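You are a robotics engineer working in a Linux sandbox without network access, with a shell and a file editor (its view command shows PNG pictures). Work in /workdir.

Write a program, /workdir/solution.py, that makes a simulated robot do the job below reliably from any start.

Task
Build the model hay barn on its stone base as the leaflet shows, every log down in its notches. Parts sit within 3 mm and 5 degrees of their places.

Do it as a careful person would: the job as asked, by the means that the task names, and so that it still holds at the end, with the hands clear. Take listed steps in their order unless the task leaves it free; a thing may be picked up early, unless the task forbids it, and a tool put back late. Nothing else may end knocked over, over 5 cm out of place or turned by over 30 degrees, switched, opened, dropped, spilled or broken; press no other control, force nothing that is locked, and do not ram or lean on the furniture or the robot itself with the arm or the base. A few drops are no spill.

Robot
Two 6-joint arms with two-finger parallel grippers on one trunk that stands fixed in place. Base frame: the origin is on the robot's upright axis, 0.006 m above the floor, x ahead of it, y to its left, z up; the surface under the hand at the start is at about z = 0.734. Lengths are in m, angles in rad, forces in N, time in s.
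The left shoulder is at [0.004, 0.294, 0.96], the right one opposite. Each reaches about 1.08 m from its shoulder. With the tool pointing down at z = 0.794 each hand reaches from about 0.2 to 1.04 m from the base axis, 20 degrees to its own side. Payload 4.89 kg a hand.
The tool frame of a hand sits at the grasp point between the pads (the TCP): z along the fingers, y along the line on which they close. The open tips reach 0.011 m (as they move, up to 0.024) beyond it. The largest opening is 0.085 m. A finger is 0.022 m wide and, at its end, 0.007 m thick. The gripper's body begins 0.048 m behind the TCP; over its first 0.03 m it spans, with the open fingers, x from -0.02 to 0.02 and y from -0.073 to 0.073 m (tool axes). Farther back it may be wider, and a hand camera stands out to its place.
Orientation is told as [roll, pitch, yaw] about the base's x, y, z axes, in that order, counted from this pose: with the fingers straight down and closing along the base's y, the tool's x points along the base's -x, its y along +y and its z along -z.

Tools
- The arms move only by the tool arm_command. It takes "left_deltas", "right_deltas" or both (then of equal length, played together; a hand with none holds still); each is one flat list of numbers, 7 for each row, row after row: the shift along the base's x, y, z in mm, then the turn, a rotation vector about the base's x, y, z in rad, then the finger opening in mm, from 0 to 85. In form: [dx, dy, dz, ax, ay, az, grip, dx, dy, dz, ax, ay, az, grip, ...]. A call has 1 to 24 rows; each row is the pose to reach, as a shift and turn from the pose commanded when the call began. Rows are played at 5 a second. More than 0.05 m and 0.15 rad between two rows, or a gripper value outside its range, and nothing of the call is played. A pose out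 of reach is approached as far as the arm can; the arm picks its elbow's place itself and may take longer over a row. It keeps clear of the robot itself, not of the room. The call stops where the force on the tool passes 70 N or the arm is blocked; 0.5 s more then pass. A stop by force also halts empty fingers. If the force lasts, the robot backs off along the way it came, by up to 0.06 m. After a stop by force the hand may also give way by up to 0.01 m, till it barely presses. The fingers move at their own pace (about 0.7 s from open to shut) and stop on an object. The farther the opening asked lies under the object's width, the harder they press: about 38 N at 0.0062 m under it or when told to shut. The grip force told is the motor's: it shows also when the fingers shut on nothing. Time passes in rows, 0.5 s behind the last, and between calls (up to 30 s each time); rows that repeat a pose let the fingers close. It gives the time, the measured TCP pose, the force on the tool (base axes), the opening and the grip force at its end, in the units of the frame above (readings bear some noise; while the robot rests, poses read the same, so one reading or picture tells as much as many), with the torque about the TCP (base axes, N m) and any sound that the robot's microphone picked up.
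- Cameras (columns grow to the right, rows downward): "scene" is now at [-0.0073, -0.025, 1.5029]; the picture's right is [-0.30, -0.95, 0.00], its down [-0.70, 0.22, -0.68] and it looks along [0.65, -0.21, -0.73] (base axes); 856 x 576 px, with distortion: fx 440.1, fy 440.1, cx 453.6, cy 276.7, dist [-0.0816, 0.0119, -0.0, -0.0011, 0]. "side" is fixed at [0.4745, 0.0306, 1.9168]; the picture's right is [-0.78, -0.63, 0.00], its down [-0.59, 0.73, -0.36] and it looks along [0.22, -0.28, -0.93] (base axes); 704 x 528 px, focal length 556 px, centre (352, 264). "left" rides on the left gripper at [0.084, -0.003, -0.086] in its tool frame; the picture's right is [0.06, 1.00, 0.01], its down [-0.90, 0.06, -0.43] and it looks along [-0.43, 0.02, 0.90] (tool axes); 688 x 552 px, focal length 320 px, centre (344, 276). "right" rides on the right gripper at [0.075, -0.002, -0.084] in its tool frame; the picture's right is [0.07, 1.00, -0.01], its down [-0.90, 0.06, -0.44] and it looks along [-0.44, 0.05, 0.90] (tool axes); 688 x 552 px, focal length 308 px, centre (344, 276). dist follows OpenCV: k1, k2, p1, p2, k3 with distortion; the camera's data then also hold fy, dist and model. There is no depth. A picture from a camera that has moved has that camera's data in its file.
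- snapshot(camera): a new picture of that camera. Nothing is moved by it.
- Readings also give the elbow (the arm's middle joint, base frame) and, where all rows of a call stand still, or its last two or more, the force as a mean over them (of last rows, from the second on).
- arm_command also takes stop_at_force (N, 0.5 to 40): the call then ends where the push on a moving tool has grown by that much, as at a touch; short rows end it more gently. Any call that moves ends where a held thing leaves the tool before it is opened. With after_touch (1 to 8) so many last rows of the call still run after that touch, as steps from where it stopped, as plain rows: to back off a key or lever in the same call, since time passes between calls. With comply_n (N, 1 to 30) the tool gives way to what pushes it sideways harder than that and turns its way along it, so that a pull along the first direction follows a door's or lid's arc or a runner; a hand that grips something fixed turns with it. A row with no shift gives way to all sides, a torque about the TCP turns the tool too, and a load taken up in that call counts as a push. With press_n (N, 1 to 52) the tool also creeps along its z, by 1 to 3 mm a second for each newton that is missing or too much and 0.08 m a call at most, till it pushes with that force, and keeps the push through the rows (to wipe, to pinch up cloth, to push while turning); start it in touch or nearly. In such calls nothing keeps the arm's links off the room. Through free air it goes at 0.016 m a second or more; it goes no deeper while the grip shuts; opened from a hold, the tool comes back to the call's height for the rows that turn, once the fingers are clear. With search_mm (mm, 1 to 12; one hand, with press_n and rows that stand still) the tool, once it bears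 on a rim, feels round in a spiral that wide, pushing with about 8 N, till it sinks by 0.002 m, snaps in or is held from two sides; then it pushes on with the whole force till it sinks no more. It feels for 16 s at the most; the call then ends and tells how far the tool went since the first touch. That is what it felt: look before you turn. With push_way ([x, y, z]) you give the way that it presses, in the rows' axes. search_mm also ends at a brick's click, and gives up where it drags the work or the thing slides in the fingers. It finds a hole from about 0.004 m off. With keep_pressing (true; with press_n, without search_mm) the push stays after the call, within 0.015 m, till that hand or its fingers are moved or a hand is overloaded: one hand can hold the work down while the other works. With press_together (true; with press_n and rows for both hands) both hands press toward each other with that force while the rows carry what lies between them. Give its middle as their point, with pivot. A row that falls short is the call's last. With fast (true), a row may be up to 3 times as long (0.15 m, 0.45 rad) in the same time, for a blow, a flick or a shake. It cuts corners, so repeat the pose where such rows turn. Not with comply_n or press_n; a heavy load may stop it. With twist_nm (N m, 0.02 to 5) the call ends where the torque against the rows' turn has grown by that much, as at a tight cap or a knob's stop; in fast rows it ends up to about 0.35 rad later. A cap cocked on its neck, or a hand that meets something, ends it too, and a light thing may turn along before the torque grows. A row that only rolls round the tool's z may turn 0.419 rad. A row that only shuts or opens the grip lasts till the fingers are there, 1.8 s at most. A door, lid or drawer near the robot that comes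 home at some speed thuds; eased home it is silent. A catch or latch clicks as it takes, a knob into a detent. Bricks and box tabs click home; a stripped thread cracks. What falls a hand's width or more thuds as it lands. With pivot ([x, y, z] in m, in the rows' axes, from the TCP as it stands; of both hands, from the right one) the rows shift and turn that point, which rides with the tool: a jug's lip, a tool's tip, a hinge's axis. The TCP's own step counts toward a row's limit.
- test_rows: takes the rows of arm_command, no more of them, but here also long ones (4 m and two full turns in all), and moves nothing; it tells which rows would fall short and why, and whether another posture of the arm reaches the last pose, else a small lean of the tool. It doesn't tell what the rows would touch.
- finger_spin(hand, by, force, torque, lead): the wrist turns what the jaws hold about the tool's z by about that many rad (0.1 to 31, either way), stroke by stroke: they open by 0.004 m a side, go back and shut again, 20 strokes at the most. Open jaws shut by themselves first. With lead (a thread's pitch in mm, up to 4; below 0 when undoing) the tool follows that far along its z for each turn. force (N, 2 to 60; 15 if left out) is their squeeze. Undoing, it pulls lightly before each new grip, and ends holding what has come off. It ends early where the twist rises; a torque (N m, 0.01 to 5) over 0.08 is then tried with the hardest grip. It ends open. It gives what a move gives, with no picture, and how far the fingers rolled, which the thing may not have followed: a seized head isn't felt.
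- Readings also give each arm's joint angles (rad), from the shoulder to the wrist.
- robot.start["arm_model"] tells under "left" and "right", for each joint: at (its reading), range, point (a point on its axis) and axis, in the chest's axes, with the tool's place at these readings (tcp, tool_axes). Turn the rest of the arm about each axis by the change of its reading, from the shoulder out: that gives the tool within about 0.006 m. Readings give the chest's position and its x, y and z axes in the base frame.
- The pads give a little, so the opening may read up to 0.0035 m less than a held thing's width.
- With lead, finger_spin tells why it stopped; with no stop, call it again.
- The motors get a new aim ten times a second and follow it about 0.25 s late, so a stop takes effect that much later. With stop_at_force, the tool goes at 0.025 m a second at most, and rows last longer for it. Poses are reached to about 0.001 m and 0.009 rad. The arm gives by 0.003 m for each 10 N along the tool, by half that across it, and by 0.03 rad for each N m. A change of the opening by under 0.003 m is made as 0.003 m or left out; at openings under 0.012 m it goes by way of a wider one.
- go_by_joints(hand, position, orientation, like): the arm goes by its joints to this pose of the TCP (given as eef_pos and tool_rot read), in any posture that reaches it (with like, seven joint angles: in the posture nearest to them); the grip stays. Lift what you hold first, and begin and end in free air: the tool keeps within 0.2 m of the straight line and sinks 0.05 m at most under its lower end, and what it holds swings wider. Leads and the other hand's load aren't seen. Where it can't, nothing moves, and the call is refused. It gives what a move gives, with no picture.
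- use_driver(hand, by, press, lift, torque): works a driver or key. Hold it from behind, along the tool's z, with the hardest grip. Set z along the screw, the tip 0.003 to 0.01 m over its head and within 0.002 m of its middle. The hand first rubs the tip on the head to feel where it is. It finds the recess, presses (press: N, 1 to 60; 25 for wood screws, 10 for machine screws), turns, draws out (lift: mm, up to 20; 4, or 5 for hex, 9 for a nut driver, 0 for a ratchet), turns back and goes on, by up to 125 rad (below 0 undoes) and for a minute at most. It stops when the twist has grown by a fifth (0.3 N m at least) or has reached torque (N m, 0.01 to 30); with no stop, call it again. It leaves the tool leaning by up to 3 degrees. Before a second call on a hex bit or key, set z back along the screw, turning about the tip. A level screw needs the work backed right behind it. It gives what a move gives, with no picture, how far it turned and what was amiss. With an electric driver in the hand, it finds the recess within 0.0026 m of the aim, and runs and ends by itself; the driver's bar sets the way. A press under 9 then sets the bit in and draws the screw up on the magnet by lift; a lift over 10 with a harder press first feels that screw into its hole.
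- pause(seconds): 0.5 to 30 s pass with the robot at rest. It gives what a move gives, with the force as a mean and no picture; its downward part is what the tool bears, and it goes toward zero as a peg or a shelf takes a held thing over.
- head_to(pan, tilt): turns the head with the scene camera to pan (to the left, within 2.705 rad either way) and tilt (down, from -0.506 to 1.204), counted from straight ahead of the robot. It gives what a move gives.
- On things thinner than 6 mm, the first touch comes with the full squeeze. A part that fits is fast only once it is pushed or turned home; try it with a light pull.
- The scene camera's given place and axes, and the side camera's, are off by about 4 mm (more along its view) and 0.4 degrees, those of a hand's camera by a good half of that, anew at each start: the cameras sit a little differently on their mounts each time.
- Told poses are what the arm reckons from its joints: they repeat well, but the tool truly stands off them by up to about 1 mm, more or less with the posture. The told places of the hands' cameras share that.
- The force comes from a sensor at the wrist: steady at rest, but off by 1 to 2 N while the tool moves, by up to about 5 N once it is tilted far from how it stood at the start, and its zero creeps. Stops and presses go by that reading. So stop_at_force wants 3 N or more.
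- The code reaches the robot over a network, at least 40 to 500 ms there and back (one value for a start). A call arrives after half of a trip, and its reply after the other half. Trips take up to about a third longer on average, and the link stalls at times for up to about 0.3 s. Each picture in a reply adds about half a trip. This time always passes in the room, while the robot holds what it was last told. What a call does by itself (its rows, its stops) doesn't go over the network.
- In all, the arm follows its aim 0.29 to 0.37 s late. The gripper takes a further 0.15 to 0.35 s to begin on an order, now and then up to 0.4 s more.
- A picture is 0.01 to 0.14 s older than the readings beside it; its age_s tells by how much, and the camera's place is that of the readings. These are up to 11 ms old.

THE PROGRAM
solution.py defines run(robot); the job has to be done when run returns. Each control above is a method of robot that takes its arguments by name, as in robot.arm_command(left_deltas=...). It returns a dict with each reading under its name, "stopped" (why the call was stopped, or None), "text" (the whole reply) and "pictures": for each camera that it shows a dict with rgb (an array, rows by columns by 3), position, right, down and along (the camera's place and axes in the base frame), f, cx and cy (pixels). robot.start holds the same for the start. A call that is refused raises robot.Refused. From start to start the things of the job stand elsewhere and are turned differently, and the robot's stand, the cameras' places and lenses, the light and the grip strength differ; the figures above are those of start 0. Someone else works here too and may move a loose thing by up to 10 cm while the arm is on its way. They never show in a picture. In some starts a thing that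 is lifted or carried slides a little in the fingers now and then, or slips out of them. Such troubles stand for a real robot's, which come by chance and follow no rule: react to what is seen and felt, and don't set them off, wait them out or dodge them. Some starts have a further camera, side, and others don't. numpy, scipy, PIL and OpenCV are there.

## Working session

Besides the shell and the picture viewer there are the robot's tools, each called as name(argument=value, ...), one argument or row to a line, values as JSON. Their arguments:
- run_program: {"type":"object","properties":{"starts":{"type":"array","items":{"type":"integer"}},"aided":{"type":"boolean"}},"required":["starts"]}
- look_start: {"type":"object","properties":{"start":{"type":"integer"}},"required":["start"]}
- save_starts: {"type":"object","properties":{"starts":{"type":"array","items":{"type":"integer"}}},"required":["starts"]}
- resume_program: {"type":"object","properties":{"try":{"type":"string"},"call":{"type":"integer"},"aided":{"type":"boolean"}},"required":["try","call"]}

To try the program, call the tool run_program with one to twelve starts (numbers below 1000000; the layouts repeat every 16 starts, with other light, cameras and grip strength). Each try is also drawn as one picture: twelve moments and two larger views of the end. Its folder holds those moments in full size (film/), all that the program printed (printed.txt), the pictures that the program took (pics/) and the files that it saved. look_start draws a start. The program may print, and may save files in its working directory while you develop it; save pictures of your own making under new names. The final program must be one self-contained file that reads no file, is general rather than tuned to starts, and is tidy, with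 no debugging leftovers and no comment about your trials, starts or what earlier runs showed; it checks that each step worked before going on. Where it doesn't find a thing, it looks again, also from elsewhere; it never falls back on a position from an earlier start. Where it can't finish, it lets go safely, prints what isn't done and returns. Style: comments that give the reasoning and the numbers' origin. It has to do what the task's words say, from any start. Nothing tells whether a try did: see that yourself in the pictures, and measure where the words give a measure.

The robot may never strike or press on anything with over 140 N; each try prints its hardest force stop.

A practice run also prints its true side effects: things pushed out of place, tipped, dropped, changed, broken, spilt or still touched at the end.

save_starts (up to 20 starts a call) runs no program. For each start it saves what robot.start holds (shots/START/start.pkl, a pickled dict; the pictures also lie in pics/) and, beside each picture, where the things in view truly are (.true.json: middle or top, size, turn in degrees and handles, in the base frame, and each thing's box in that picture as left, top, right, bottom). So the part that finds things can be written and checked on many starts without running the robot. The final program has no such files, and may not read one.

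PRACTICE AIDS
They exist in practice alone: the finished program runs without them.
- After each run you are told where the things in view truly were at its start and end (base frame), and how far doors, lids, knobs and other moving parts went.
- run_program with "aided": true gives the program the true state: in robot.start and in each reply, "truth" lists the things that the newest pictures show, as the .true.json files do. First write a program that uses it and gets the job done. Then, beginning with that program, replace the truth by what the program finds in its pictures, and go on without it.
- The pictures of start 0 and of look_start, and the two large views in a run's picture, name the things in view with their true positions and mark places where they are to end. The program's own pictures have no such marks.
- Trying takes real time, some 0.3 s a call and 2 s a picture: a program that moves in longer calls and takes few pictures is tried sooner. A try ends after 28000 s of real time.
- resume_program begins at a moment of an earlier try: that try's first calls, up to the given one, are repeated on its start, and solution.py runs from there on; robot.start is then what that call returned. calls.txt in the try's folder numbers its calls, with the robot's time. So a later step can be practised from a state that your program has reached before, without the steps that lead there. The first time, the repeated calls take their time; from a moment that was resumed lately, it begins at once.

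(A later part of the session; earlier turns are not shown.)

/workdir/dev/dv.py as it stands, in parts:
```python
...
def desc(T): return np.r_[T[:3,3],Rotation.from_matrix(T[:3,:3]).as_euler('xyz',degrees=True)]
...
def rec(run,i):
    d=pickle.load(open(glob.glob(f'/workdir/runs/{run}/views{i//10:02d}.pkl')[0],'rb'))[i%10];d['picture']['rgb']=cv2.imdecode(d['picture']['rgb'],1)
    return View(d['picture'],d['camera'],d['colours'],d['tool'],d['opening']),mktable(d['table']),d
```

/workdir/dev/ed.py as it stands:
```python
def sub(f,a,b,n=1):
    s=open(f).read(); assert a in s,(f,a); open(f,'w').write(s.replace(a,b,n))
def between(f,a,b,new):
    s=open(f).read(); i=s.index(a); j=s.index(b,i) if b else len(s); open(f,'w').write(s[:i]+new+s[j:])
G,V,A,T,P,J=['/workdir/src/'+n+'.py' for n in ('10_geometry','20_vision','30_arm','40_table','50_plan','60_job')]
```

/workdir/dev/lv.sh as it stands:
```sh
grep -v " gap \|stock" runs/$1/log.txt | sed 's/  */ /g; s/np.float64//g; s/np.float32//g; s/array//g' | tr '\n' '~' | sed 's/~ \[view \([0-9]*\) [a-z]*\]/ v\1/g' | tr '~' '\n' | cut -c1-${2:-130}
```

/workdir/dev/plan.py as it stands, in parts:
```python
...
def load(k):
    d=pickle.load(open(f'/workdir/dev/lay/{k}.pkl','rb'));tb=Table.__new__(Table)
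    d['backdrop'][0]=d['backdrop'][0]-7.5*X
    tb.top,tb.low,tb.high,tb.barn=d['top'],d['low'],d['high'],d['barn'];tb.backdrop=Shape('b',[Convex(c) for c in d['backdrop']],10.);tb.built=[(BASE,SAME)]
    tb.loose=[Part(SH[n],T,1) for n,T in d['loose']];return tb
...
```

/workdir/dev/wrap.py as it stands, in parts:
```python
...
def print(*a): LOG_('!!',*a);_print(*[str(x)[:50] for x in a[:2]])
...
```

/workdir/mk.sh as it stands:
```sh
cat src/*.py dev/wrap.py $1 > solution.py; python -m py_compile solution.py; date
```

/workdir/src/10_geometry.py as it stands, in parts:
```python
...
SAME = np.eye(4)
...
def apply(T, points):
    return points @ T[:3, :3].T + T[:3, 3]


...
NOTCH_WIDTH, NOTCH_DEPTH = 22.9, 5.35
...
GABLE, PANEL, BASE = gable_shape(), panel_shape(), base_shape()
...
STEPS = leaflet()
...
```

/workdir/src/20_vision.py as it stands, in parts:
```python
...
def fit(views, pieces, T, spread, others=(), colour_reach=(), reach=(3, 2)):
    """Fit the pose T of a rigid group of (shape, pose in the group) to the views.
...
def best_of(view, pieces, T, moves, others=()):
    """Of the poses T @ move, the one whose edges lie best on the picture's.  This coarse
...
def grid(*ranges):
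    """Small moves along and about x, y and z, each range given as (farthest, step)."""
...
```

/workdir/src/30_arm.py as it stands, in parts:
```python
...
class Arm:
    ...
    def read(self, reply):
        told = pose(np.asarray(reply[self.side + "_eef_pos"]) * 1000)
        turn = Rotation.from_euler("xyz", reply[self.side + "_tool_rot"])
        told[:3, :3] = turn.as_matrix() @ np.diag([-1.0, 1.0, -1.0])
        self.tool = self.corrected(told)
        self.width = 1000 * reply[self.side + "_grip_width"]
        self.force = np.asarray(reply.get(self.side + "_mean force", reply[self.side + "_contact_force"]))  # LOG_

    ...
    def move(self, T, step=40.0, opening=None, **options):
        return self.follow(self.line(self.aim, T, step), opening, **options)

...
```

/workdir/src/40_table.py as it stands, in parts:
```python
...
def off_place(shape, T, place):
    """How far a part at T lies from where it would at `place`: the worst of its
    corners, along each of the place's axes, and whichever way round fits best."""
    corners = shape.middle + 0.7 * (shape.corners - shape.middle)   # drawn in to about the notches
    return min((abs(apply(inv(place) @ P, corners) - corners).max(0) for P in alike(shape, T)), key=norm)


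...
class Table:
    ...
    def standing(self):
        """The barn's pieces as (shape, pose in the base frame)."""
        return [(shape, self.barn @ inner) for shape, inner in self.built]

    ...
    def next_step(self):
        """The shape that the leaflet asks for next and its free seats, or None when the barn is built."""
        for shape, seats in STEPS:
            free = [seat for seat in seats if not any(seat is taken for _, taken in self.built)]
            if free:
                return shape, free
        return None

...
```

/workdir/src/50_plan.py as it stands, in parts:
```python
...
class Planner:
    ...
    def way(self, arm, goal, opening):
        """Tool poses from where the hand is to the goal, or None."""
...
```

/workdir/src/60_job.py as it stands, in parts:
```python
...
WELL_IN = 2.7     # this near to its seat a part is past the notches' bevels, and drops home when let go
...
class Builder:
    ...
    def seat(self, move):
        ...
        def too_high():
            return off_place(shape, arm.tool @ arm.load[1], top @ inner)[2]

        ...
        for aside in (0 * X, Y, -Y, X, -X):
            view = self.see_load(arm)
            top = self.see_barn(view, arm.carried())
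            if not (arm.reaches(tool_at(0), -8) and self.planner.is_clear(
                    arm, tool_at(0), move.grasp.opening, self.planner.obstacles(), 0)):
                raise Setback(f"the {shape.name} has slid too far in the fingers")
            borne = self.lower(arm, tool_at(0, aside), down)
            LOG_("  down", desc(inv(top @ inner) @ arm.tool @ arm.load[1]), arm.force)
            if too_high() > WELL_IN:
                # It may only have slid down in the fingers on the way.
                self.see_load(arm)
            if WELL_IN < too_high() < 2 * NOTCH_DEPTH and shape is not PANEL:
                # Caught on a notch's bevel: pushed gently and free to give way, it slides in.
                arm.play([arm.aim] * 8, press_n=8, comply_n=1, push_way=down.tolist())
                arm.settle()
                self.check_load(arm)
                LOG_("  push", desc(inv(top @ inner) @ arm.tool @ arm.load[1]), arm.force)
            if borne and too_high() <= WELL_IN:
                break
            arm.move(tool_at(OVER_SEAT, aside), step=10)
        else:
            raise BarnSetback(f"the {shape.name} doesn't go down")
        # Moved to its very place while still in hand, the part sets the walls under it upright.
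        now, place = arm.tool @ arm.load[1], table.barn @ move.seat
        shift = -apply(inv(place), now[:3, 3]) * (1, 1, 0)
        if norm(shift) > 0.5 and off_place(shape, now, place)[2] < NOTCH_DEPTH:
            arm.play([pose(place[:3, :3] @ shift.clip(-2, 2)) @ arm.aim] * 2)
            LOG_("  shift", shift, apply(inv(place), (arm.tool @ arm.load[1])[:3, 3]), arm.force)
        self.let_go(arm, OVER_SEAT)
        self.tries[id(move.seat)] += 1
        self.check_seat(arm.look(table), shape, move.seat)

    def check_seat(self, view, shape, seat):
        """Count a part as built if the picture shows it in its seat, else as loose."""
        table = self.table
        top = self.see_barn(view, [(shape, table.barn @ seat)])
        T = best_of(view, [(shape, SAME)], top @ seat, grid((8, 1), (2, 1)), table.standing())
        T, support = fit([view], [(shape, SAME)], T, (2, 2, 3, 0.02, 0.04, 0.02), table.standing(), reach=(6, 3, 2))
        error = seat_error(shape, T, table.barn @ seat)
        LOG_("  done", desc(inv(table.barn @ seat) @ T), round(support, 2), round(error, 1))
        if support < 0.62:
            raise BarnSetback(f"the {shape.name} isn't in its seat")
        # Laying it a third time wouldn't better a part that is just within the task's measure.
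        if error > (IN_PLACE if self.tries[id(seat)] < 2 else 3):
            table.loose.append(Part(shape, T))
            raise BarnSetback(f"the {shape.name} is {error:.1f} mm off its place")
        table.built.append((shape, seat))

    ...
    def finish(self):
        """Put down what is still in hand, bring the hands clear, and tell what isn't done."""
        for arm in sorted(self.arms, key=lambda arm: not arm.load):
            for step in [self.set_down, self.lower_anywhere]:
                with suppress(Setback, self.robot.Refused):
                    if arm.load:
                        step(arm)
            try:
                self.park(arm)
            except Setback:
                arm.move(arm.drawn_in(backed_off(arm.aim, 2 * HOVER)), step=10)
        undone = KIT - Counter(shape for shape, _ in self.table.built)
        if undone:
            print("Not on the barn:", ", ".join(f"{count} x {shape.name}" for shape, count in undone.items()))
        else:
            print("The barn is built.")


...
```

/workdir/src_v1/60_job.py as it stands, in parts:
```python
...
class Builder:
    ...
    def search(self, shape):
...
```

View /workdir/v/a.png

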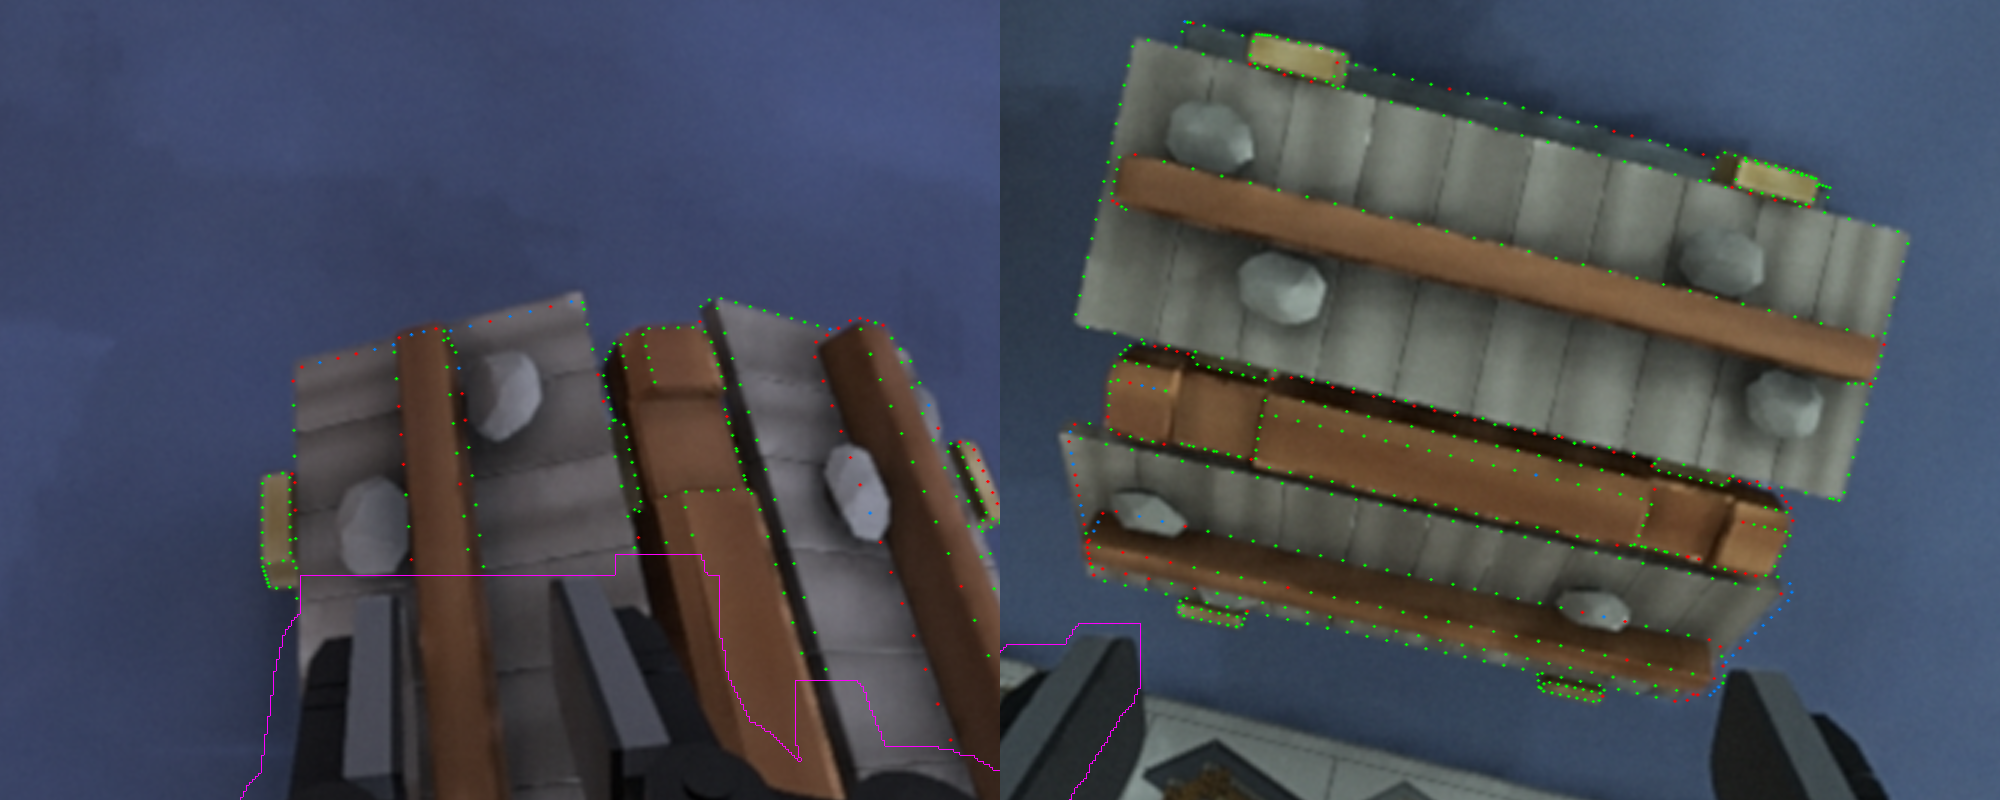

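```bash
cd /workdir && cat > dev/t46.py <<'EOF'
exec(open('/workdir/dev/dv.py').read())
import re
for run in sys.argv[1:]:
    L=open(f'/workdir/runs/{run}/log.txt').read()
    n=int(re.findall(r'\[view (\d+)',L)[-1]);v,tb,d=rec(run,n)
    if len(tb.built)<18: continue
    st=tb.standing()
    T=best_of(v,tb.built,tb.barn,grid((4,1),(4,1)))
    T,s=fit([v],tb.built[-5:-2],T,(3,3,1,.002,.002,.01),st[-2:],reach=(3,2))
    B,sb=fit([v],tb.built[:1],tb.barn,(3,3,.3,.001,.001,.01),st[1:],reach=(3,2))
    out=f'{run} top {desc(inv(tb.barn)@T)[0]:+.1f} base {desc(inv(tb.barn)@B)[0]:+.1f}'
    seg=[x for x in re.split(r'\n(?=roof panel|long log|gable)',L) if x.startswith('roof') and '  done' in x][-2:]
    for (sh,seat),x in zip(tb.built[-2:],seg):
        oth=[(a,tb.barn@P) for a,P in tb.built if P is not seat]
        P=best_of(v,[(PANEL,SAME)],T@seat,grid((8,1),(2,1)),oth)
        P,s2=fit([v],[(PANEL,SAME)],P,(3,2,.5,.003,.003,.02),oth,reach=(3,2))
        sg=np.sign(seat[0,0]);num=lambda k,i=0:float(re.findall(k+r' \[([^\]]*)',x)[0 if k=='lean' else -1].split()[i])
        out+=f' | {x.split()[2][0]} {re.search(r"[(].*?[)]",x).group():17s} fin {desc(inv(tb.barn)@P)[0]:+.1f} done {sg*num("done"):+.1f} lean {num("lean"):+.1f} {"S" if "shift" in x else " "}'
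    print(out,flush=True)
EOF
python dev/t46.py $(ls runs | grep '^02[4-8]')
```

```text
024_start217 top +0.5 base -0.2 | r (0, -14, 0, 0)    fin -0.1 done +0.0 lean +1.1 S | l (0, -14, 0, 0)    fin -0.3 done -0.6 lean -0.4 S
024_start221 top -0.1 base -0.1 | r (0, -14, 0, 0)    fin -0.0 done +0.1 lean +0.3 S | r (0, -14, -8, 0)   fin +0.3 done +0.3 lean -0.1 S
024_start401 top +0.2 base +1.2 | l (0, -14, 0, 0)    fin +0.1 done -0.2 lean -0.3 S | r (0, -14, -32, 0)  fin -0.5 done -0.1 lean -0.1 S
024_start403 top +0.4 base -0.5 | r (0, -14, 0, 0)    fin +0.0 done +0.3 lean +0.3 S | l (0, -14, 0, 0)    fin +0.1 done -0.0 lean +0.8 S
025_start400 top -0.1 base -0.1 | r (0, -14, 0, 0)    fin -0.2 done -0.4 lean -0.3 S | l (0, -14, -8, 0)   fin +0.8 done +0.3 lean -0.6 S
025_start401 top -0.7 base -0.1 | l (0, -14, 0, 0)    fin +0.7 done +0.2 lean -0.3 S | l (0, -14, 32, 0)   fin -1.1 done -1.0 lean -0.8 S
025_start402 top -0.4 base -0.3 | r (0, -14, 0, 0)    fin +0.1 done +0.4 lean -0.2 S | l (0, -14, -16, 0)  fin -0.7 done -0.8 lean -0.6 S
025_start404 top +0.3 base -0.0 | r (0, -14, 0, 0)    fin +0.2 done +0.2 lean +0.5 S | l (0, -14, -24, 0)  fin -0.4 done +0.2 lean +0.7 S
025_start405 top +0.7 base +0.5 | l (0, -14, 0, 0)    fin -0.2 done -0.5 lean -0.4 S | l (0, -14, -32, 0)  fin -0.3 done -1.7 lean -0.4  
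025_start406 top +0.9 base -0.6 | r (0, -14, -16, 0)  fin +0.5 done +0.6 lean +0.6 S | l (0, -14, 0, 0)    fin +1.6 done +1.4 lean +1.4 S
026_start407 top +0.4 base +0.1 | r (0, -14, 0, 0)    fin +0.0 done +0.2 lean +0.2 S | l (0, -14, 0, 0)    fin -0.2 done -0.1 lean +0.3 S
026_start408 top -0.1 base -0.2 | r (0, -14, 0, 0)    fin +0.6 done +0.6 lean -0.2 S | l (0, -14, -32, 0)  fin +0.3 done +0.0 lean -0.7 S
026_start409 top -0.0 base -1.3 | r (0, -14, 0, 0)    fin +0.2 done +0.2 lean +0.2 S | l (0, -14, 0, 0)    fin -0.3 done -0.3 lean +0.0 S
026_start410 top -0.3 base +0.2 | l (0, -14, 0, 0)    fin -0.4 done -0.2 lean +0.2 S | l (0, -14, 0, 0)    fin -0.3 done -0.1 lean +0.0 S
026_start411 top +0.0 base -0.1 | r (0, -14, 0, 0)    fin -0.1 done -0.1 lean +0.1 S | r (0, -14, -8, 0)   fin -0.1 done -0.1 lean -0.2 S
026_start412 top +0.3 base -0.3 | r (0, -14, 0, 0)    fin -0.3 done -0.4 lean +0.2 S | r (0, -28, -24, 0)  fin -0.5 done -0.0 lean +0.7 S
026_start414 top +0.4 base -0.0 | r (0, -14, 0, 0)    fin +0.7 done +0.7 lean +0.5 S | l (0, -14, -8, 0)   fin +0.5 done +0.2 lean +0.2 S
026_start415 top -0.4 base -0.4 | r (0, -14, -16, 0)  fin +0.5 done +0.4 lean +0.2 S | r (0, -14, -24, 0)  fin -1.0 done -0.7 lean +0.7 S
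027_start413 top +0.0 base -0.2 | r (0, -14, 0, 0)    fin -0.1 done +0.3 lean +0.3 S | r (0, -14, 0, 0)    fin +1.1 done +1.2 lean +0.6 S
027_start416 top +0.6 base -0.2 | l (0, -14, 0, 0)    fin +0.4 done +0.3 lean +0.6 S | l (0, -14, 0, 0)    fin +0.5 done +0.6 lean +1.1 S
027_start417 top -0.1 base +0.3 | l (0, -14, 0, 0)    fin -0.1 done +0.1 lean -1.0 S | r (0, -14, -24, 0)  fin -0.8 done -0.5 lean -0.4 S
027_start419 top +0.8 base -0.2 | r (0, -14, 0, 0)    fin +0.0 done -0.4 lean +0.2 S | l (0, -14, 0, 0)    fin +0.8 done +0.7 lean +0.8 S
027_start420 top +0.3 base -0.0 | r (0, -14, 0, 0)    fin +0.1 done +0.1 lean +0.4 S | l (0, -14, -24, 0)  fin +0.5 done +0.4 lean +0.3 S
027_start421 top +0.3 base -0.3 | l (0, -14, 0, 0)    fin -0.6 done -0.8 lean +0.4 S | l (0, -14, -32, 0)  fin +0.2 done -0.8 lean -0.3  
027_start422 top +0.3 base -1.0 | l (0, -14, 0, 0)    fin +0.6 done +0.5 lean +0.2 S | l (0, -14, -24, 0)  fin +0.0 done -0.5 lean +0.1 S
028_start423 top +0.3 base -0.1 | r (0, -14, 0, 0)    fin +0.4 done +0.1 lean -0.1 S | l (0, -14, 0, 0)    fin +0.7 done +0.5 lean -0.4 S
028_start424 top -0.6 base -0.4 | r (0, -14, 0, 0)    fin -0.1 done +0.0 lean -0.1 S | l (0, -14, -32, 0)  fin +0.1 done +1.2 lean -0.1 S
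028_start425 top +1.4 base +1.2 | r (0, -14, 0, 0)    fin +1.3 done +0.6 lean +1.6 S | l (0, -14, 0, 0)    fin +0.6 done +0.3 lean +1.1 S
028_start426 top +0.6 base -0.1 | l (0, -14, 0, 0)    fin -0.1 done +0.1 lean +0.8 S | l (0, -14, 0, 0)    fin -0.1 done -0.1 lean +0.3 S
028_start427 top -0.1 base +0.0 | r (0, -14, 0, 0)    fin -0.0 done +0.2 lean -0.1 S | l (0, -14, 32, 0)   fin +0.0 done -0.3 lean -0.6 S
028_start428 top -0.0 base -0.2 | r (0, -14, 0, 0)    fin -0.0 done +0.1 lean -0.1 S | r (0, -14, -24, 0)  fin -0.5 done -1.5 lean +0.5 S
028_start429 top +0.3 base +0.0 | r (0, -14, 0, 0)    fin +0.6 done +0.5 lean -0.1 S | r (0, -14, -8, 0)   fin -0.2 done -0.3 lean +0.3 S
028_start430 top -0.5 base +0.2 | r (0, -14, 0, 0)    fin -0.1 done -0.2 lean -0.7 S | l (0, -14, -8, 0)   fin +0.0 done -0.2 lean -0.1 S
```

```bash
cd /workdir && cp solution.py final_v1.py && sh mk.sh
```

```text
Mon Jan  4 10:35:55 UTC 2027
```

run_program(
  starts=[437,453],
)

```text
start 437: the program ran to its end; ended at 726 s after 354 calls; force stops 0; side effects: none; picture: runs/030_start437/film.png
truly, at the start (base frame, m): barn base middle [0.848, -0.06, 0.753], turned -86.0 degrees; short log middle [0.823, 0.112, 0.748], turned -163.0 degrees; short log middle [0.743, -0.509, 0.748], turned 65.0 degrees; long log middle [0.676, 0.019, 0.748], turned -73.0 degrees; long log middle [0.765, -0.258, 0.748], turned 1.0 degrees; short log middle [1.07, -0.456, 0.748], turned 9.0 degrees; short log middle [0.945, -0.42, 0.748], turned 106.0 degrees; long log middle [0.791, -0.342, 0.748], turned -9.0 degrees; long log middle [0.841, 0.253, 0.748], turned -8.0 degrees; short log middle [0.831, 0.211, 0.748], turned 173.0 degrees; short log middle [0.895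, -0.612, 0.748], turned -170.0 degrees; long log middle [0.866, 0.443, 0.748], turned -168.0 degrees; long log middle [0.781, -0.409, 0.748], turned 1.0 degrees; long log middle [1.089, -0.514, 0.748], turned -176.0 degrees; gable middle [0.848, 0.31, 0.759], turned -4.0 degrees; roof panel middle [1.09, 0.338, 0.747], turned -122.0 degrees
truly, at the end (base frame, m): barn base middle [0.848, -0.06, 0.753], turned -86.0 degrees; short log middle [0.844, 0.005, 0.769], turned -176.0 degrees; short log middle [0.852, -0.126, 0.792], turned 4.0 degrees; long log middle [0.804, -0.063, 0.78], turned -86.0 degrees; long log middle [0.892, -0.058, 0.78], turned 93.0 degrees; short log middle [0.844, 0.006, 0.814], turned 4.0 degrees; short log middle [0.852, -0.127, 0.769], turned -176.0 degrees; long log middle [0.804, -0.063, 0.803], turned 94.0 degrees; long log middle [0.804, -0.063, 0.826], turned -86.0 degrees; short log middle [0.844, 0.006, 0.792], turned -176.0 degrees; short log middle [0.852, -0.126, 0.814], turned -176.0 degrees; long log middle [0.891, -0.057, 0.826], turned 94.0 degrees; long log middle [0.892, -0.057, 0.803], turned 94.0 degrees; long log middle [0.847, -0.061, 0.871], turned -86.0 degrees; gable middle [0.843, 0.006, 0.848], turned 4.0 degrees; roof panel middle [0.794, -0.063, 0.864], turned -86.0 degrees
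the roof panel is 2.7 mm off its place
The barn is built.

start 453: the program ran to its end; ended at 813 s after 410 calls; force stops 0; side effects: none; picture: runs/030_start453/film.png
truly, at the start (base frame, m): barn base middle [0.848, -0.06, 0.753], turned -86.0 degrees; short log middle [0.823, 0.112, 0.748], turned -163.0 degrees; short log middle [0.743, -0.509, 0.748], turned 65.0 degrees; long log middle [0.676, 0.019, 0.748], turned -73.0 degrees; long log middle [0.765, -0.258, 0.748], turned 1.0 degrees; short log middle [1.07, -0.456, 0.748], turned 9.0 degrees; short log middle [0.945, -0.42, 0.748], turned 106.0 degrees; long log middle [0.791, -0.342, 0.748], turned -9.0 degrees; long log middle [0.841, 0.253, 0.748], turned -8.0 degrees; short log middle [0.831, 0.211, 0.748], turned 173.0 degrees; short log middle [0.895, -0.612, 0.748], turned -170.0 degrees; long log middle [0.866, 0.443, 0.748], turned -168.0 degrees; long log middle [0.781, -0.409, 0.748], turned 1.0 degrees; long log middle [1.089, -0.514, 0.748], turned -176.0 degrees; gable middle [0.848, 0.31, 0.759], turned -4.0 degrees; roof panel middle [1.09, 0.338, 0.747], turned -122.0 degrees
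truly, at the end (base frame, m): barn base middle [0.848, -0.06, 0.753], turned -86.0 degrees; short log middle [0.843, 0.006, 0.769], turned -177.0 degrees; short log middle [0.852, -0.126, 0.792], turned 4.0 degrees; long log middle [0.803, -0.063, 0.78], turned -87.0 degrees; long log middle [0.891, -0.058, 0.78], turned 94.0 degrees; short log middle [0.843, 0.005, 0.814], turned 4.0 degrees; short log middle [0.851, -0.126, 0.769], turned -176.0 degrees; long log middle [0.804, -0.064, 0.803], turned 94.0 degrees; long log middle [0.803, -0.063, 0.826], turned -86.0 degrees; short log middle [0.843, 0.005, 0.792], turned -176.0 degrees; short log middle [0.852, -0.127, 0.814], turned -176.0 degrees; long log middle [0.891, -0.057, 0.826], turned 94.0 degrees; long log middle [0.892, -0.058, 0.803], turned 94.0 degrees; long log middle [0.846, -0.06, 0.871], turned -86.0 degrees; gable middle [0.842, 0.006, 0.848], turned 4.0 degrees; roof panel middle [0.793, -0.064, 0.864], turned 94.0 degrees
a long log slipped out
a long log slipped out
the roof panel is 3.9 mm off its place
The barn is built.
```

```bash
cd /workdir && for r in 030_start437 030_start453; do sh dev/lv.sh $r 150 | tail -17; grep -n "gap" runs/$r/log.txt | tail -12 | head -5; done; python dev/t46.py 030_start437 030_start453
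```

```text
 stray 10624 0.44 [('roof panel', ([934.2, 305.4, 734.1, -0.2, -0.2, -77.3]), 0.85)]
studied [934.5 305.2 744.2] 1 17 []
roof panel left (0, -14, 48, 0) [934. 305.] seat 667.1 v100
 pick False True [ 1.3 -0.1 0.6 -0. -0. 0.1] [0.85]
 gripped 682.3 12.1 [ 2.6 1.8 -0.1] v101
 held [ 1.4 0.2 0.7 0.4 -0.6 0. ] 0.92 12.1 v102
 held [-0.1 0. -0.7 0.2 0.4 0. ] 0.94 12.1
 base [0. 0. 0. 0.] 0.0 False lean [-2.1 -0.2 0.1 0.1] 0.71
 down [ 0.2 0.2 -0.4 0. -0. 0.1] [3.7 1.5 0.1] v103
 base [0. 0. 0. 0.] 0.0 False lean [-1.1 0.5 0.3 0.2] 0.85
 done [ 2.6 -0.1 -1.3 -0.4 -0.9 -0.2] 0.85 2.7
!! the roof panel is 2.7 mm off its place v104
base [847.1 -59.4 736. -0. -0. 93.9] 0.81 v105 v106 v107 v108 v109
studied [847.4 -60.1 735.7] 0 18 [] v110
base [847.2 -59.6 735.7 -0. 0. 93.8] 0.82
!! The barn is built.
cpu 78.992746161
443:      gap [ 0.3  0.1 -0.1 -0.  -0.   0.2]
446:      gap [-0.1  0.4 -0.1  0.1  0.1  0.1]
451:      gap [-0.4  0.2 -0.6  0.1 -0.  -0.1]
456:      gap [ 0.2  0.1 -0.7  0.1  0.   0. ]
457:      gap [-0.4  0.6  0.3 -0.2  0.2 -0. ]
 stray 10449 0.4 [('roof panel', ([934. , 305.4, 733.6, 0.4, -0.5, -77.3]), 0.89)]
studied [933.9 302.9 744.3] 1 17 []
roof panel left (0, -14, 48, 0) [934. 305.] seat 756.8 v119
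 pick False True [ 0.9 -0.7 0.4 -0.1 -0. 0.2] [0.85]
 gripped 771.3 11.9 [-1.2 -0.7 0.5] v120
 held [ 0.9 0. 1.5 0.3 -0.6 -0. ] 0.92 11.9 v121
 held [-0.1 0. -0.8 0.1 0.7 0. ] 0.94 11.9
 base [0. 0. 0. 0.] 0.0 False lean [-0.5 1.8 0. 0.8] 0.9
 down [-0.4 0.5 -0.8 0.2 0.4 -0. ] [-1. -0.8 0.6] v122
 base [0. 0. 0. 0.] 0.0 False lean [-0.5 0.9 0.3 0.6] 0.88
 done [ 0.9 -1.1 -2.4 -0.1 -1.1 -0.3] 0.82 3.9
!! the roof panel is 3.9 mm off its place v123
base [846.6 -59.9 736.9 -0. 0.1 93.7] 0.81 v124 v125 v126 v127 v128
studied [847.1 -59.8 736.7] 0 18 [] v129
base [846.3 -60.3 735.9 0.1 0.1 93.8] 0.78
!! The barn is built.
cpu 96.027857697
516:      gap [ 0.1  0.3  0.  -0.3 -0.1 -0.1]
519:      gap [ 0.2  0.3  0.2  0.  -0.  -0. ]
524:      gap [-0.3  0.3  0.1 -0.  -0.2 -0.1]
529:      gap [ 0.6 -0.4  0.1 -0.2 -0.2 -0. ]
530:      gap [-0.1 -0.   0.3 -0.1 -0.   0. ]
030_start437 top +0.2 base +0.4 | l (0, -14, 0, 0)    fin +0.6 done +0.3 lean +0.6 S | l (0, -14, 48, 0)   fin -1.6 done -2.6 lean -2.1  
030_start453 top +0.1 base -0.4 | l (0, -14, 0, 0)    fin -0.5 done -0.3 lean -0.0 S | l (0, -14, 48, 0)   fin -0.6 done -0.9 lean -0.5  
```

```bash
cd /workdir && cat > /tmp/e.py <<'EOF'
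exec(open('/workdir/dev/ed.py').read())
sub(J,'''            if too_high() > WELL_IN:
                # It may only have slid down in the fingers on the way.
''','''            if too_high() > WELL_IN or shape is PANEL:
                # It may have slid in the fingers on the way, and a panel has no notch to make up for that.
''')
sub(J,'''        now, place = arm.tool @ arm.load[1], table.barn @ move.seat
        shift = -apply(inv(place), now[:3, 3]) * (1, 1, 0)
        if norm(shift) > 0.5 and off_place(shape, now, place)[2] < NOTCH_DEPTH:
''','''        # A panel that has yet to tip onto the slope is only moved lengthwise.
        now, place = arm.tool @ arm.load[1], table.barn @ move.seat
        shift = -apply(inv(place), now[:3, 3]) * (1, off_place(shape, now, place)[2] < NOTCH_DEPTH, 0)
        if norm(shift) > 0.5:
''')
sub(J,'''        T = best_of(view, [(shape, SAME)], top @ seat, grid((8, 1), (2, 1)), table.standing())
        T, support = fit([view], [(shape, SAME)], T, (2, 2, 3, 0.02, 0.04, 0.02), table.standing(), reach=(6, 3, 2))
''','''        seated = best_of(view, [(shape, SAME)], top @ seat, grid((8, 1), (2, 1)), table.standing())
        # One picture tells depth poorly.  If the part seems to lie below its
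        # seat, which can't be, it is measured again as lying right on it.
        for spread in ((2, 2, 3, 0.02, 0.04, 0.02), (2, 2, 0.1, 0.001, 0.001, 0.02)):
            T, support = fit([view], [(shape, SAME)], seated, spread, table.standing(), reach=(6, 3, 2))
            if (inv(seated) @ T)[2, 3] > -0.5:
                break
''')
sub(J,'print("Not on the barn:"','print("Not in place on the barn:"')
EOF
python /tmp/e.py; sh mk.sh; cat > dev/t47.py <<'EOF'
exec(open('/workdir/dev/dv.py').read())
import re
# replay check_seat on recorded views
out=[]
def LOG_(*a):
    if a[0]=='  done': out.append(a[1:])
for run in sys.argv[1:]:
    L=open(f'/workdir/runs/{run}/log.txt').read()
    for m in re.finditer(r'\[view (\d+) \w+\]\n  base.*\n  done \[(.*)\] (\S+) (\S+)',L):
        if float(m[2].split()[2])>-0.1 and float(m[4])<1.8: continue
        v,tb,d=rec(run,int(m[1]));_,t2,_=rec(run,int(m[1])+1)
        tb.built=[tb.built[0]]+[(s,next(q for sh,qs in STEPS for q in qs if sh is s and np.allclose(q,T))) for s,T in tb.built[1:]]
        sh,seats=tb.next_step();seat=min(seats,key=lambda s:norm(apply(tb.barn@s,sh.middle)[:2]-apply(v.tool,Z*45)[:2]))
        b=Builder.__new__(Builder);b.table=tb;b.tries=Counter()
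        try:b.check_seat(v,sh,seat)
        except Setback as e:print(e)
        if abs(out[-1][2]-float(m[4]))>.05 or out[-1][2]>1.8: print(run,m[1],sh.name,m[3],m[4],'->',out[-1][0].round(1),out[-1][1:])
EOF
export OMP_NUM_THREADS=1; python dev/t47.py $(ls runs | grep '^02[578]\|^030') | sed 's/np.float64//'
```

```text
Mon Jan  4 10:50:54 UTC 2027
the short log is 6.6 mm off its place
025_start401 28 short log 0.88 6.6 -> [-4.3 -5.   0.2  0.   0.1  0. ] (0.88, (6.6))
the short log is 6.3 mm off its place
025_start401 32 short log 0.92 6.3 -> [-4.3 -4.7  0.3 -0.1  0.2 -0. ] (0.92, (6.3))
the short log is 6.6 mm off its place
025_start401 36 short log 0.94 6.6 -> [-4.4 -4.9  0.1 -0.   0.1  0. ] (0.94, (6.6))
the short log is 6.3 mm off its place
025_start401 40 short log 0.89 6.3 -> [-4.2 -4.7  0.2 -0.   0.2  0. ] (0.89, (6.3))
the short log is 6.5 mm off its place
025_start401 44 short log 0.9 6.5 -> [-4.4 -4.7  0.2 -0.   0.1 -0. ] (0.9, (6.5))
the short log is 6.2 mm off its place
025_start401 48 short log 0.91 6.2 -> [-4.3 -4.4  0.4  0.2  0.1  0. ] (0.91, (6.2))
the short log is 6.1 mm off its place
025_start401 52 short log 0.91 6.1 -> [-4.2 -4.4  0.1 -0.   0.1  0. ] (0.91, (6.1))
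the short log is 6.2 mm off its place
025_start401 56 short log 0.93 6.2 -> [-4.2 -4.6  0.2 -0.1  0.1  0. ] (0.93, (6.2))
the short log is 6.8 mm off its place
025_start401 61 short log 0.92 6.8 -> [-4.6 -4.9  0.5  0.  -0.1  0. ] (0.92, (6.8))
the short log is 6.1 mm off its place
025_start401 65 short log 0.91 6.1 -> [-3.9 -4.6 -0.1 -0.1  0.1  0. ] (0.91, (6.1))
the short log is 5.9 mm off its place
025_start401 69 short log 0.89 5.9 -> [-3.9 -4.4 -0.2  0.1  0.   0. ] (0.89, (5.9))
the short log is 6.1 mm off its place
025_start401 73 short log 0.9 6.1 -> [-4.  -4.6  0.4  0.1  0.1  0. ] (0.9, (6.1))
the short log is 6.0 mm off its place
025_start401 77 short log 0.92 6.0 -> [-3.9 -4.5  0.1  0.1  0.   0. ] (0.92, (6.0))
the short log is 6.2 mm off its place
025_start401 81 short log 0.9 6.2 -> [-4.2 -4.5  0.3  0.   0.1  0. ] (0.9, (6.2))
the short log is 6.0 mm off its place
025_start401 85 short log 0.89 6.0 -> [-4.  -4.4  0.2  0.1  0.1  0. ] (0.89, (6.0))
the short log is 5.0 mm off its place
025_start401 89 short log 0.91 5.0 -> [-3.2 -3.7  0.3 -0.   0.   0.2] (0.91, (5.0))
the short log is 5.1 mm off its place
025_start401 94 short log 0.89 5.1 -> [-3.4 -3.6  0.2 -0.1 -0.1  0.2] (0.89, (5.1))
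the short log is 5.1 mm off its place
025_start401 98 short log 0.88 5.1 -> [-3.3 -3.6  0.3  0.1 -0.3  0.2] (0.88, (5.1))
the short log is 5.2 mm off its place
025_start401 102 short log 0.89 5.2 -> [-3.3 -3.7  0.4 -0.1 -0.2  0.2] (0.89, (5.2))
the short log is 5.2 mm off its place
025_start401 107 short log 0.89 5.2 -> [-3.2 -3.9  0.5  0.   0.1  0.2] (0.89, (5.2))
the short log is 5.0 mm off its place
025_start401 111 short log 0.9 5.0 -> [-3.  -3.8  0.1  0.1  0.1  0.2] (0.9, (5.0))
the short log is 5.0 mm off its place
025_start401 115 short log 0.9 5.0 -> [-3.2 -3.6  0.4 -0.   0.2  0.2] (0.9, (5.0))
the short log is 4.8 mm off its place
025_start401 119 short log 0.92 4.8 -> [-3.1 -3.4  0.2 -0.1  0.1  0.2] (0.92, (4.8))
the short log is 4.8 mm off its place
025_start401 123 short log 0.89 4.8 -> [-3.2 -3.4  0.3  0.   0.2  0.2] (0.89, (4.8))
the short log is 5.0 mm off its place
025_start401 128 short log 0.89 5.0 -> [-3.3 -3.5  0.3 -0.  -0.2  0.2] (0.89, (5.0))
the short log is 4.8 mm off its place
025_start401 132 short log 0.87 4.8 -> [-3.  -3.5  0.5  0.   0.   0.2] (0.87, (4.8))
the short log is 4.7 mm off its place
025_start401 136 short log 0.93 4.7 -> [-3.  -3.4  0.4 -0.1  0.1  0.2] (0.93, (4.7))
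the short log is 4.9 mm off its place
025_start401 140 short log 0.91 4.9 -> [-3.2 -3.5  0.2 -0.   0.2  0.2] (0.91, (4.9))
the short log is 4.6 mm off its place
025_start401 144 short log 0.91 4.6 -> [-2.9 -3.2 -0.   0.1  0.   0.2] (0.91, (4.6))
the short log is 4.6 mm off its place
025_start401 148 short log 0.92 4.6 -> [-2.9 -3.3  0.4  0.   0.1  0.3] (0.92, (4.6))
the short log is 4.4 mm off its place
025_start401 152 short log 0.9 4.4 -> [-2.9 -2.9  0.4  0.1 -0.   0.3] (0.9, (4.4))
the short log is 4.2 mm off its place
025_start401 156 short log 0.93 4.2 -> [-2.6 -3.1  0.2 -0.1  0.1  0.3] (0.93, (4.2))
the short log is 4.3 mm off its place
025_start401 160 short log 0.9 4.3 -> [-2.8 -3.   0.3  0.1  0.1  0.3] (0.9, (4.3))
the short log is 3.7 mm off its place
025_start401 164 short log 0.91 3.7 -> [-2.1 -2.7  0.4  0.1  0.1  0.4] (0.91, (3.7))
the short log is 3.6 mm off its place
025_start401 168 short log 0.89 3.6 -> [-2.1 -2.6  0.4 -0.   0.1  0.4] (0.89, (3.6))
the short log is 3.8 mm off its place
025_start401 172 short log 0.88 3.8 -> [-2.4 -2.5  0.3 -0.  -0.2  0.4] (0.88, (3.8))
the short log is 3.3 mm off its place
025_start401 176 short log 0.89 3.3 -> [-1.8 -2.4  0.3  0.   0.2  0.4] (0.89, (3.3))
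the short log is 3.6 mm off its place
025_start401 180 short log 0.92 3.6 -> [-1.9 -2.6  0.3  0.1  0.1  0.4] (0.92, (3.6))
the short log is 3.5 mm off its place
025_start401 184 short log 0.9 3.5 -> [-2.1 -2.4  0.1  0.  -0.2  0.4] (0.9, (3.5))
the short log is 2.8 mm off its place
025_start401 188 short log 0.89 2.8 -> [-2.2 -1.3  0.5  0.  -0.3  0.3] (0.89, (2.8))
the short log is 2.5 mm off its place
025_start401 192 short log 0.91 2.5 -> [ 2.5 -0.   0.2 -0.  -0.   0.2] (0.91, (2.5))
025_start401 196 short log 0.94 2.2 -> [ 2.2  0.2  0.5  0.1 -0.3  0.1] (0.94, (2.2))
025_start401 201 long log 0.97 2.1 -> [-0.9  1.7  0.5  0.2 -0.2  0.1] (0.97, (2.1))
the long log is 2.3 mm off its place
025_start401 206 long log 0.9 2.3 -> [ 0.8 -1.9  0.6 -0.   0.2  0.1] (0.9, (2.3))
025_start401 210 long log 0.93 2.0 -> [ 0.4 -1.7  0.7 -0.3  0.2  0.2] (0.93, (2.0))
025_start401 264 roof panel 0.88 0.5 -> [ 0.1 -0.   0.3 -0.  -0.  -0.2] (0.83, (0.3))
025_start401 268 roof panel 0.98 1.6 -> [ 0.8 -0.2  0.   0.   0.2 -0.5] (0.96, (1.4))
the roof panel is 2.3 mm off its place
025_start405 154 roof panel 0.8 2.3 -> [ 1.5 -1.3  0.1  0.  -0.   0.2] (0.71, (2.3))
025_start406 128 roof panel 0.94 2.1 -> [ 1.3 -0.7  0.3  0.   0.2 -0.4] (0.82, (2.0))
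027_start416 132 roof panel 0.93 1.1 -> [ 0.6  0.5  0.6 -0.   0.1 -0.2] (0.84, (1.0))
027_start417 150 roof panel 0.91 0.8 -> [ 0.  -0.4  0.  -0.   0.1 -0.2] (0.88, (0.7))
027_start418 145 roof panel 0.88 1.0 -> [-0.3 -0.5  0.   0.  -0.   0. ] (0.83, (0.6))
027_start420 90 long log 0.97 1.9 -> [-0.5 -1.   0.5 -0.6 -0.4  0.6] (0.97, (1.9))
027_start422 128 roof panel 0.92 0.8 -> [ 0.5 -0.3  0.4 -0.  -0.1  0.2] (0.85, (0.7))
027_start422 144 roof panel 0.78 0.8 -> [ 0.4 -0.5  0.2 -0.   0.  -0. ] (0.81, (0.7))
the short log is 2.6 mm off its place
028_start424 42 short log 0.78 2.6 -> [-0.7 -0.4  2.   0.1  0.6 -0. ] (0.78, (2.6))
028_start425 88 roof panel 0.98 1.1 -> [-0.6 -0.1  0.4 -0.1 -0.   0.4] (0.94, (1.0))
028_start426 110 roof panel 0.95 0.5 -> [-0.2 -0.2  0.6  0.   0.  -0.2] (0.86, (0.7))
028_start428 45 short log 0.84 2.1 -> [-1.1 -0.4  1.5  0.6  0.6  0.3] (0.84, (2.1))
028_start428 90 roof panel 0.87 1.2 -> [ 0.1 -0.6 -0.3 -0.  -0.1 -0.1] (0.81, (0.7))
028_start428 100 roof panel 0.86 1.9 -> [ 1.5  0.5  1.  -0.1  0.2  0.3] (0.86, (1.9))
028_start430 86 roof panel 0.96 1.3 -> [-0.1 -0.8 -0.   0.   0.3 -0.3] (0.96, (1.2))
the roof panel is 2.5 mm off its place
030_start437 103 roof panel 0.85 2.7 -> [ 2.5 -0.2  0.1 -0.  -0.1 -0.1] (0.84, (2.5))
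030_start453 122 roof panel 0.82 3.9 -> [ 0.2 -1.6 -0.1  0.  -0.2 -0.1] (0.78, (1.8))
```

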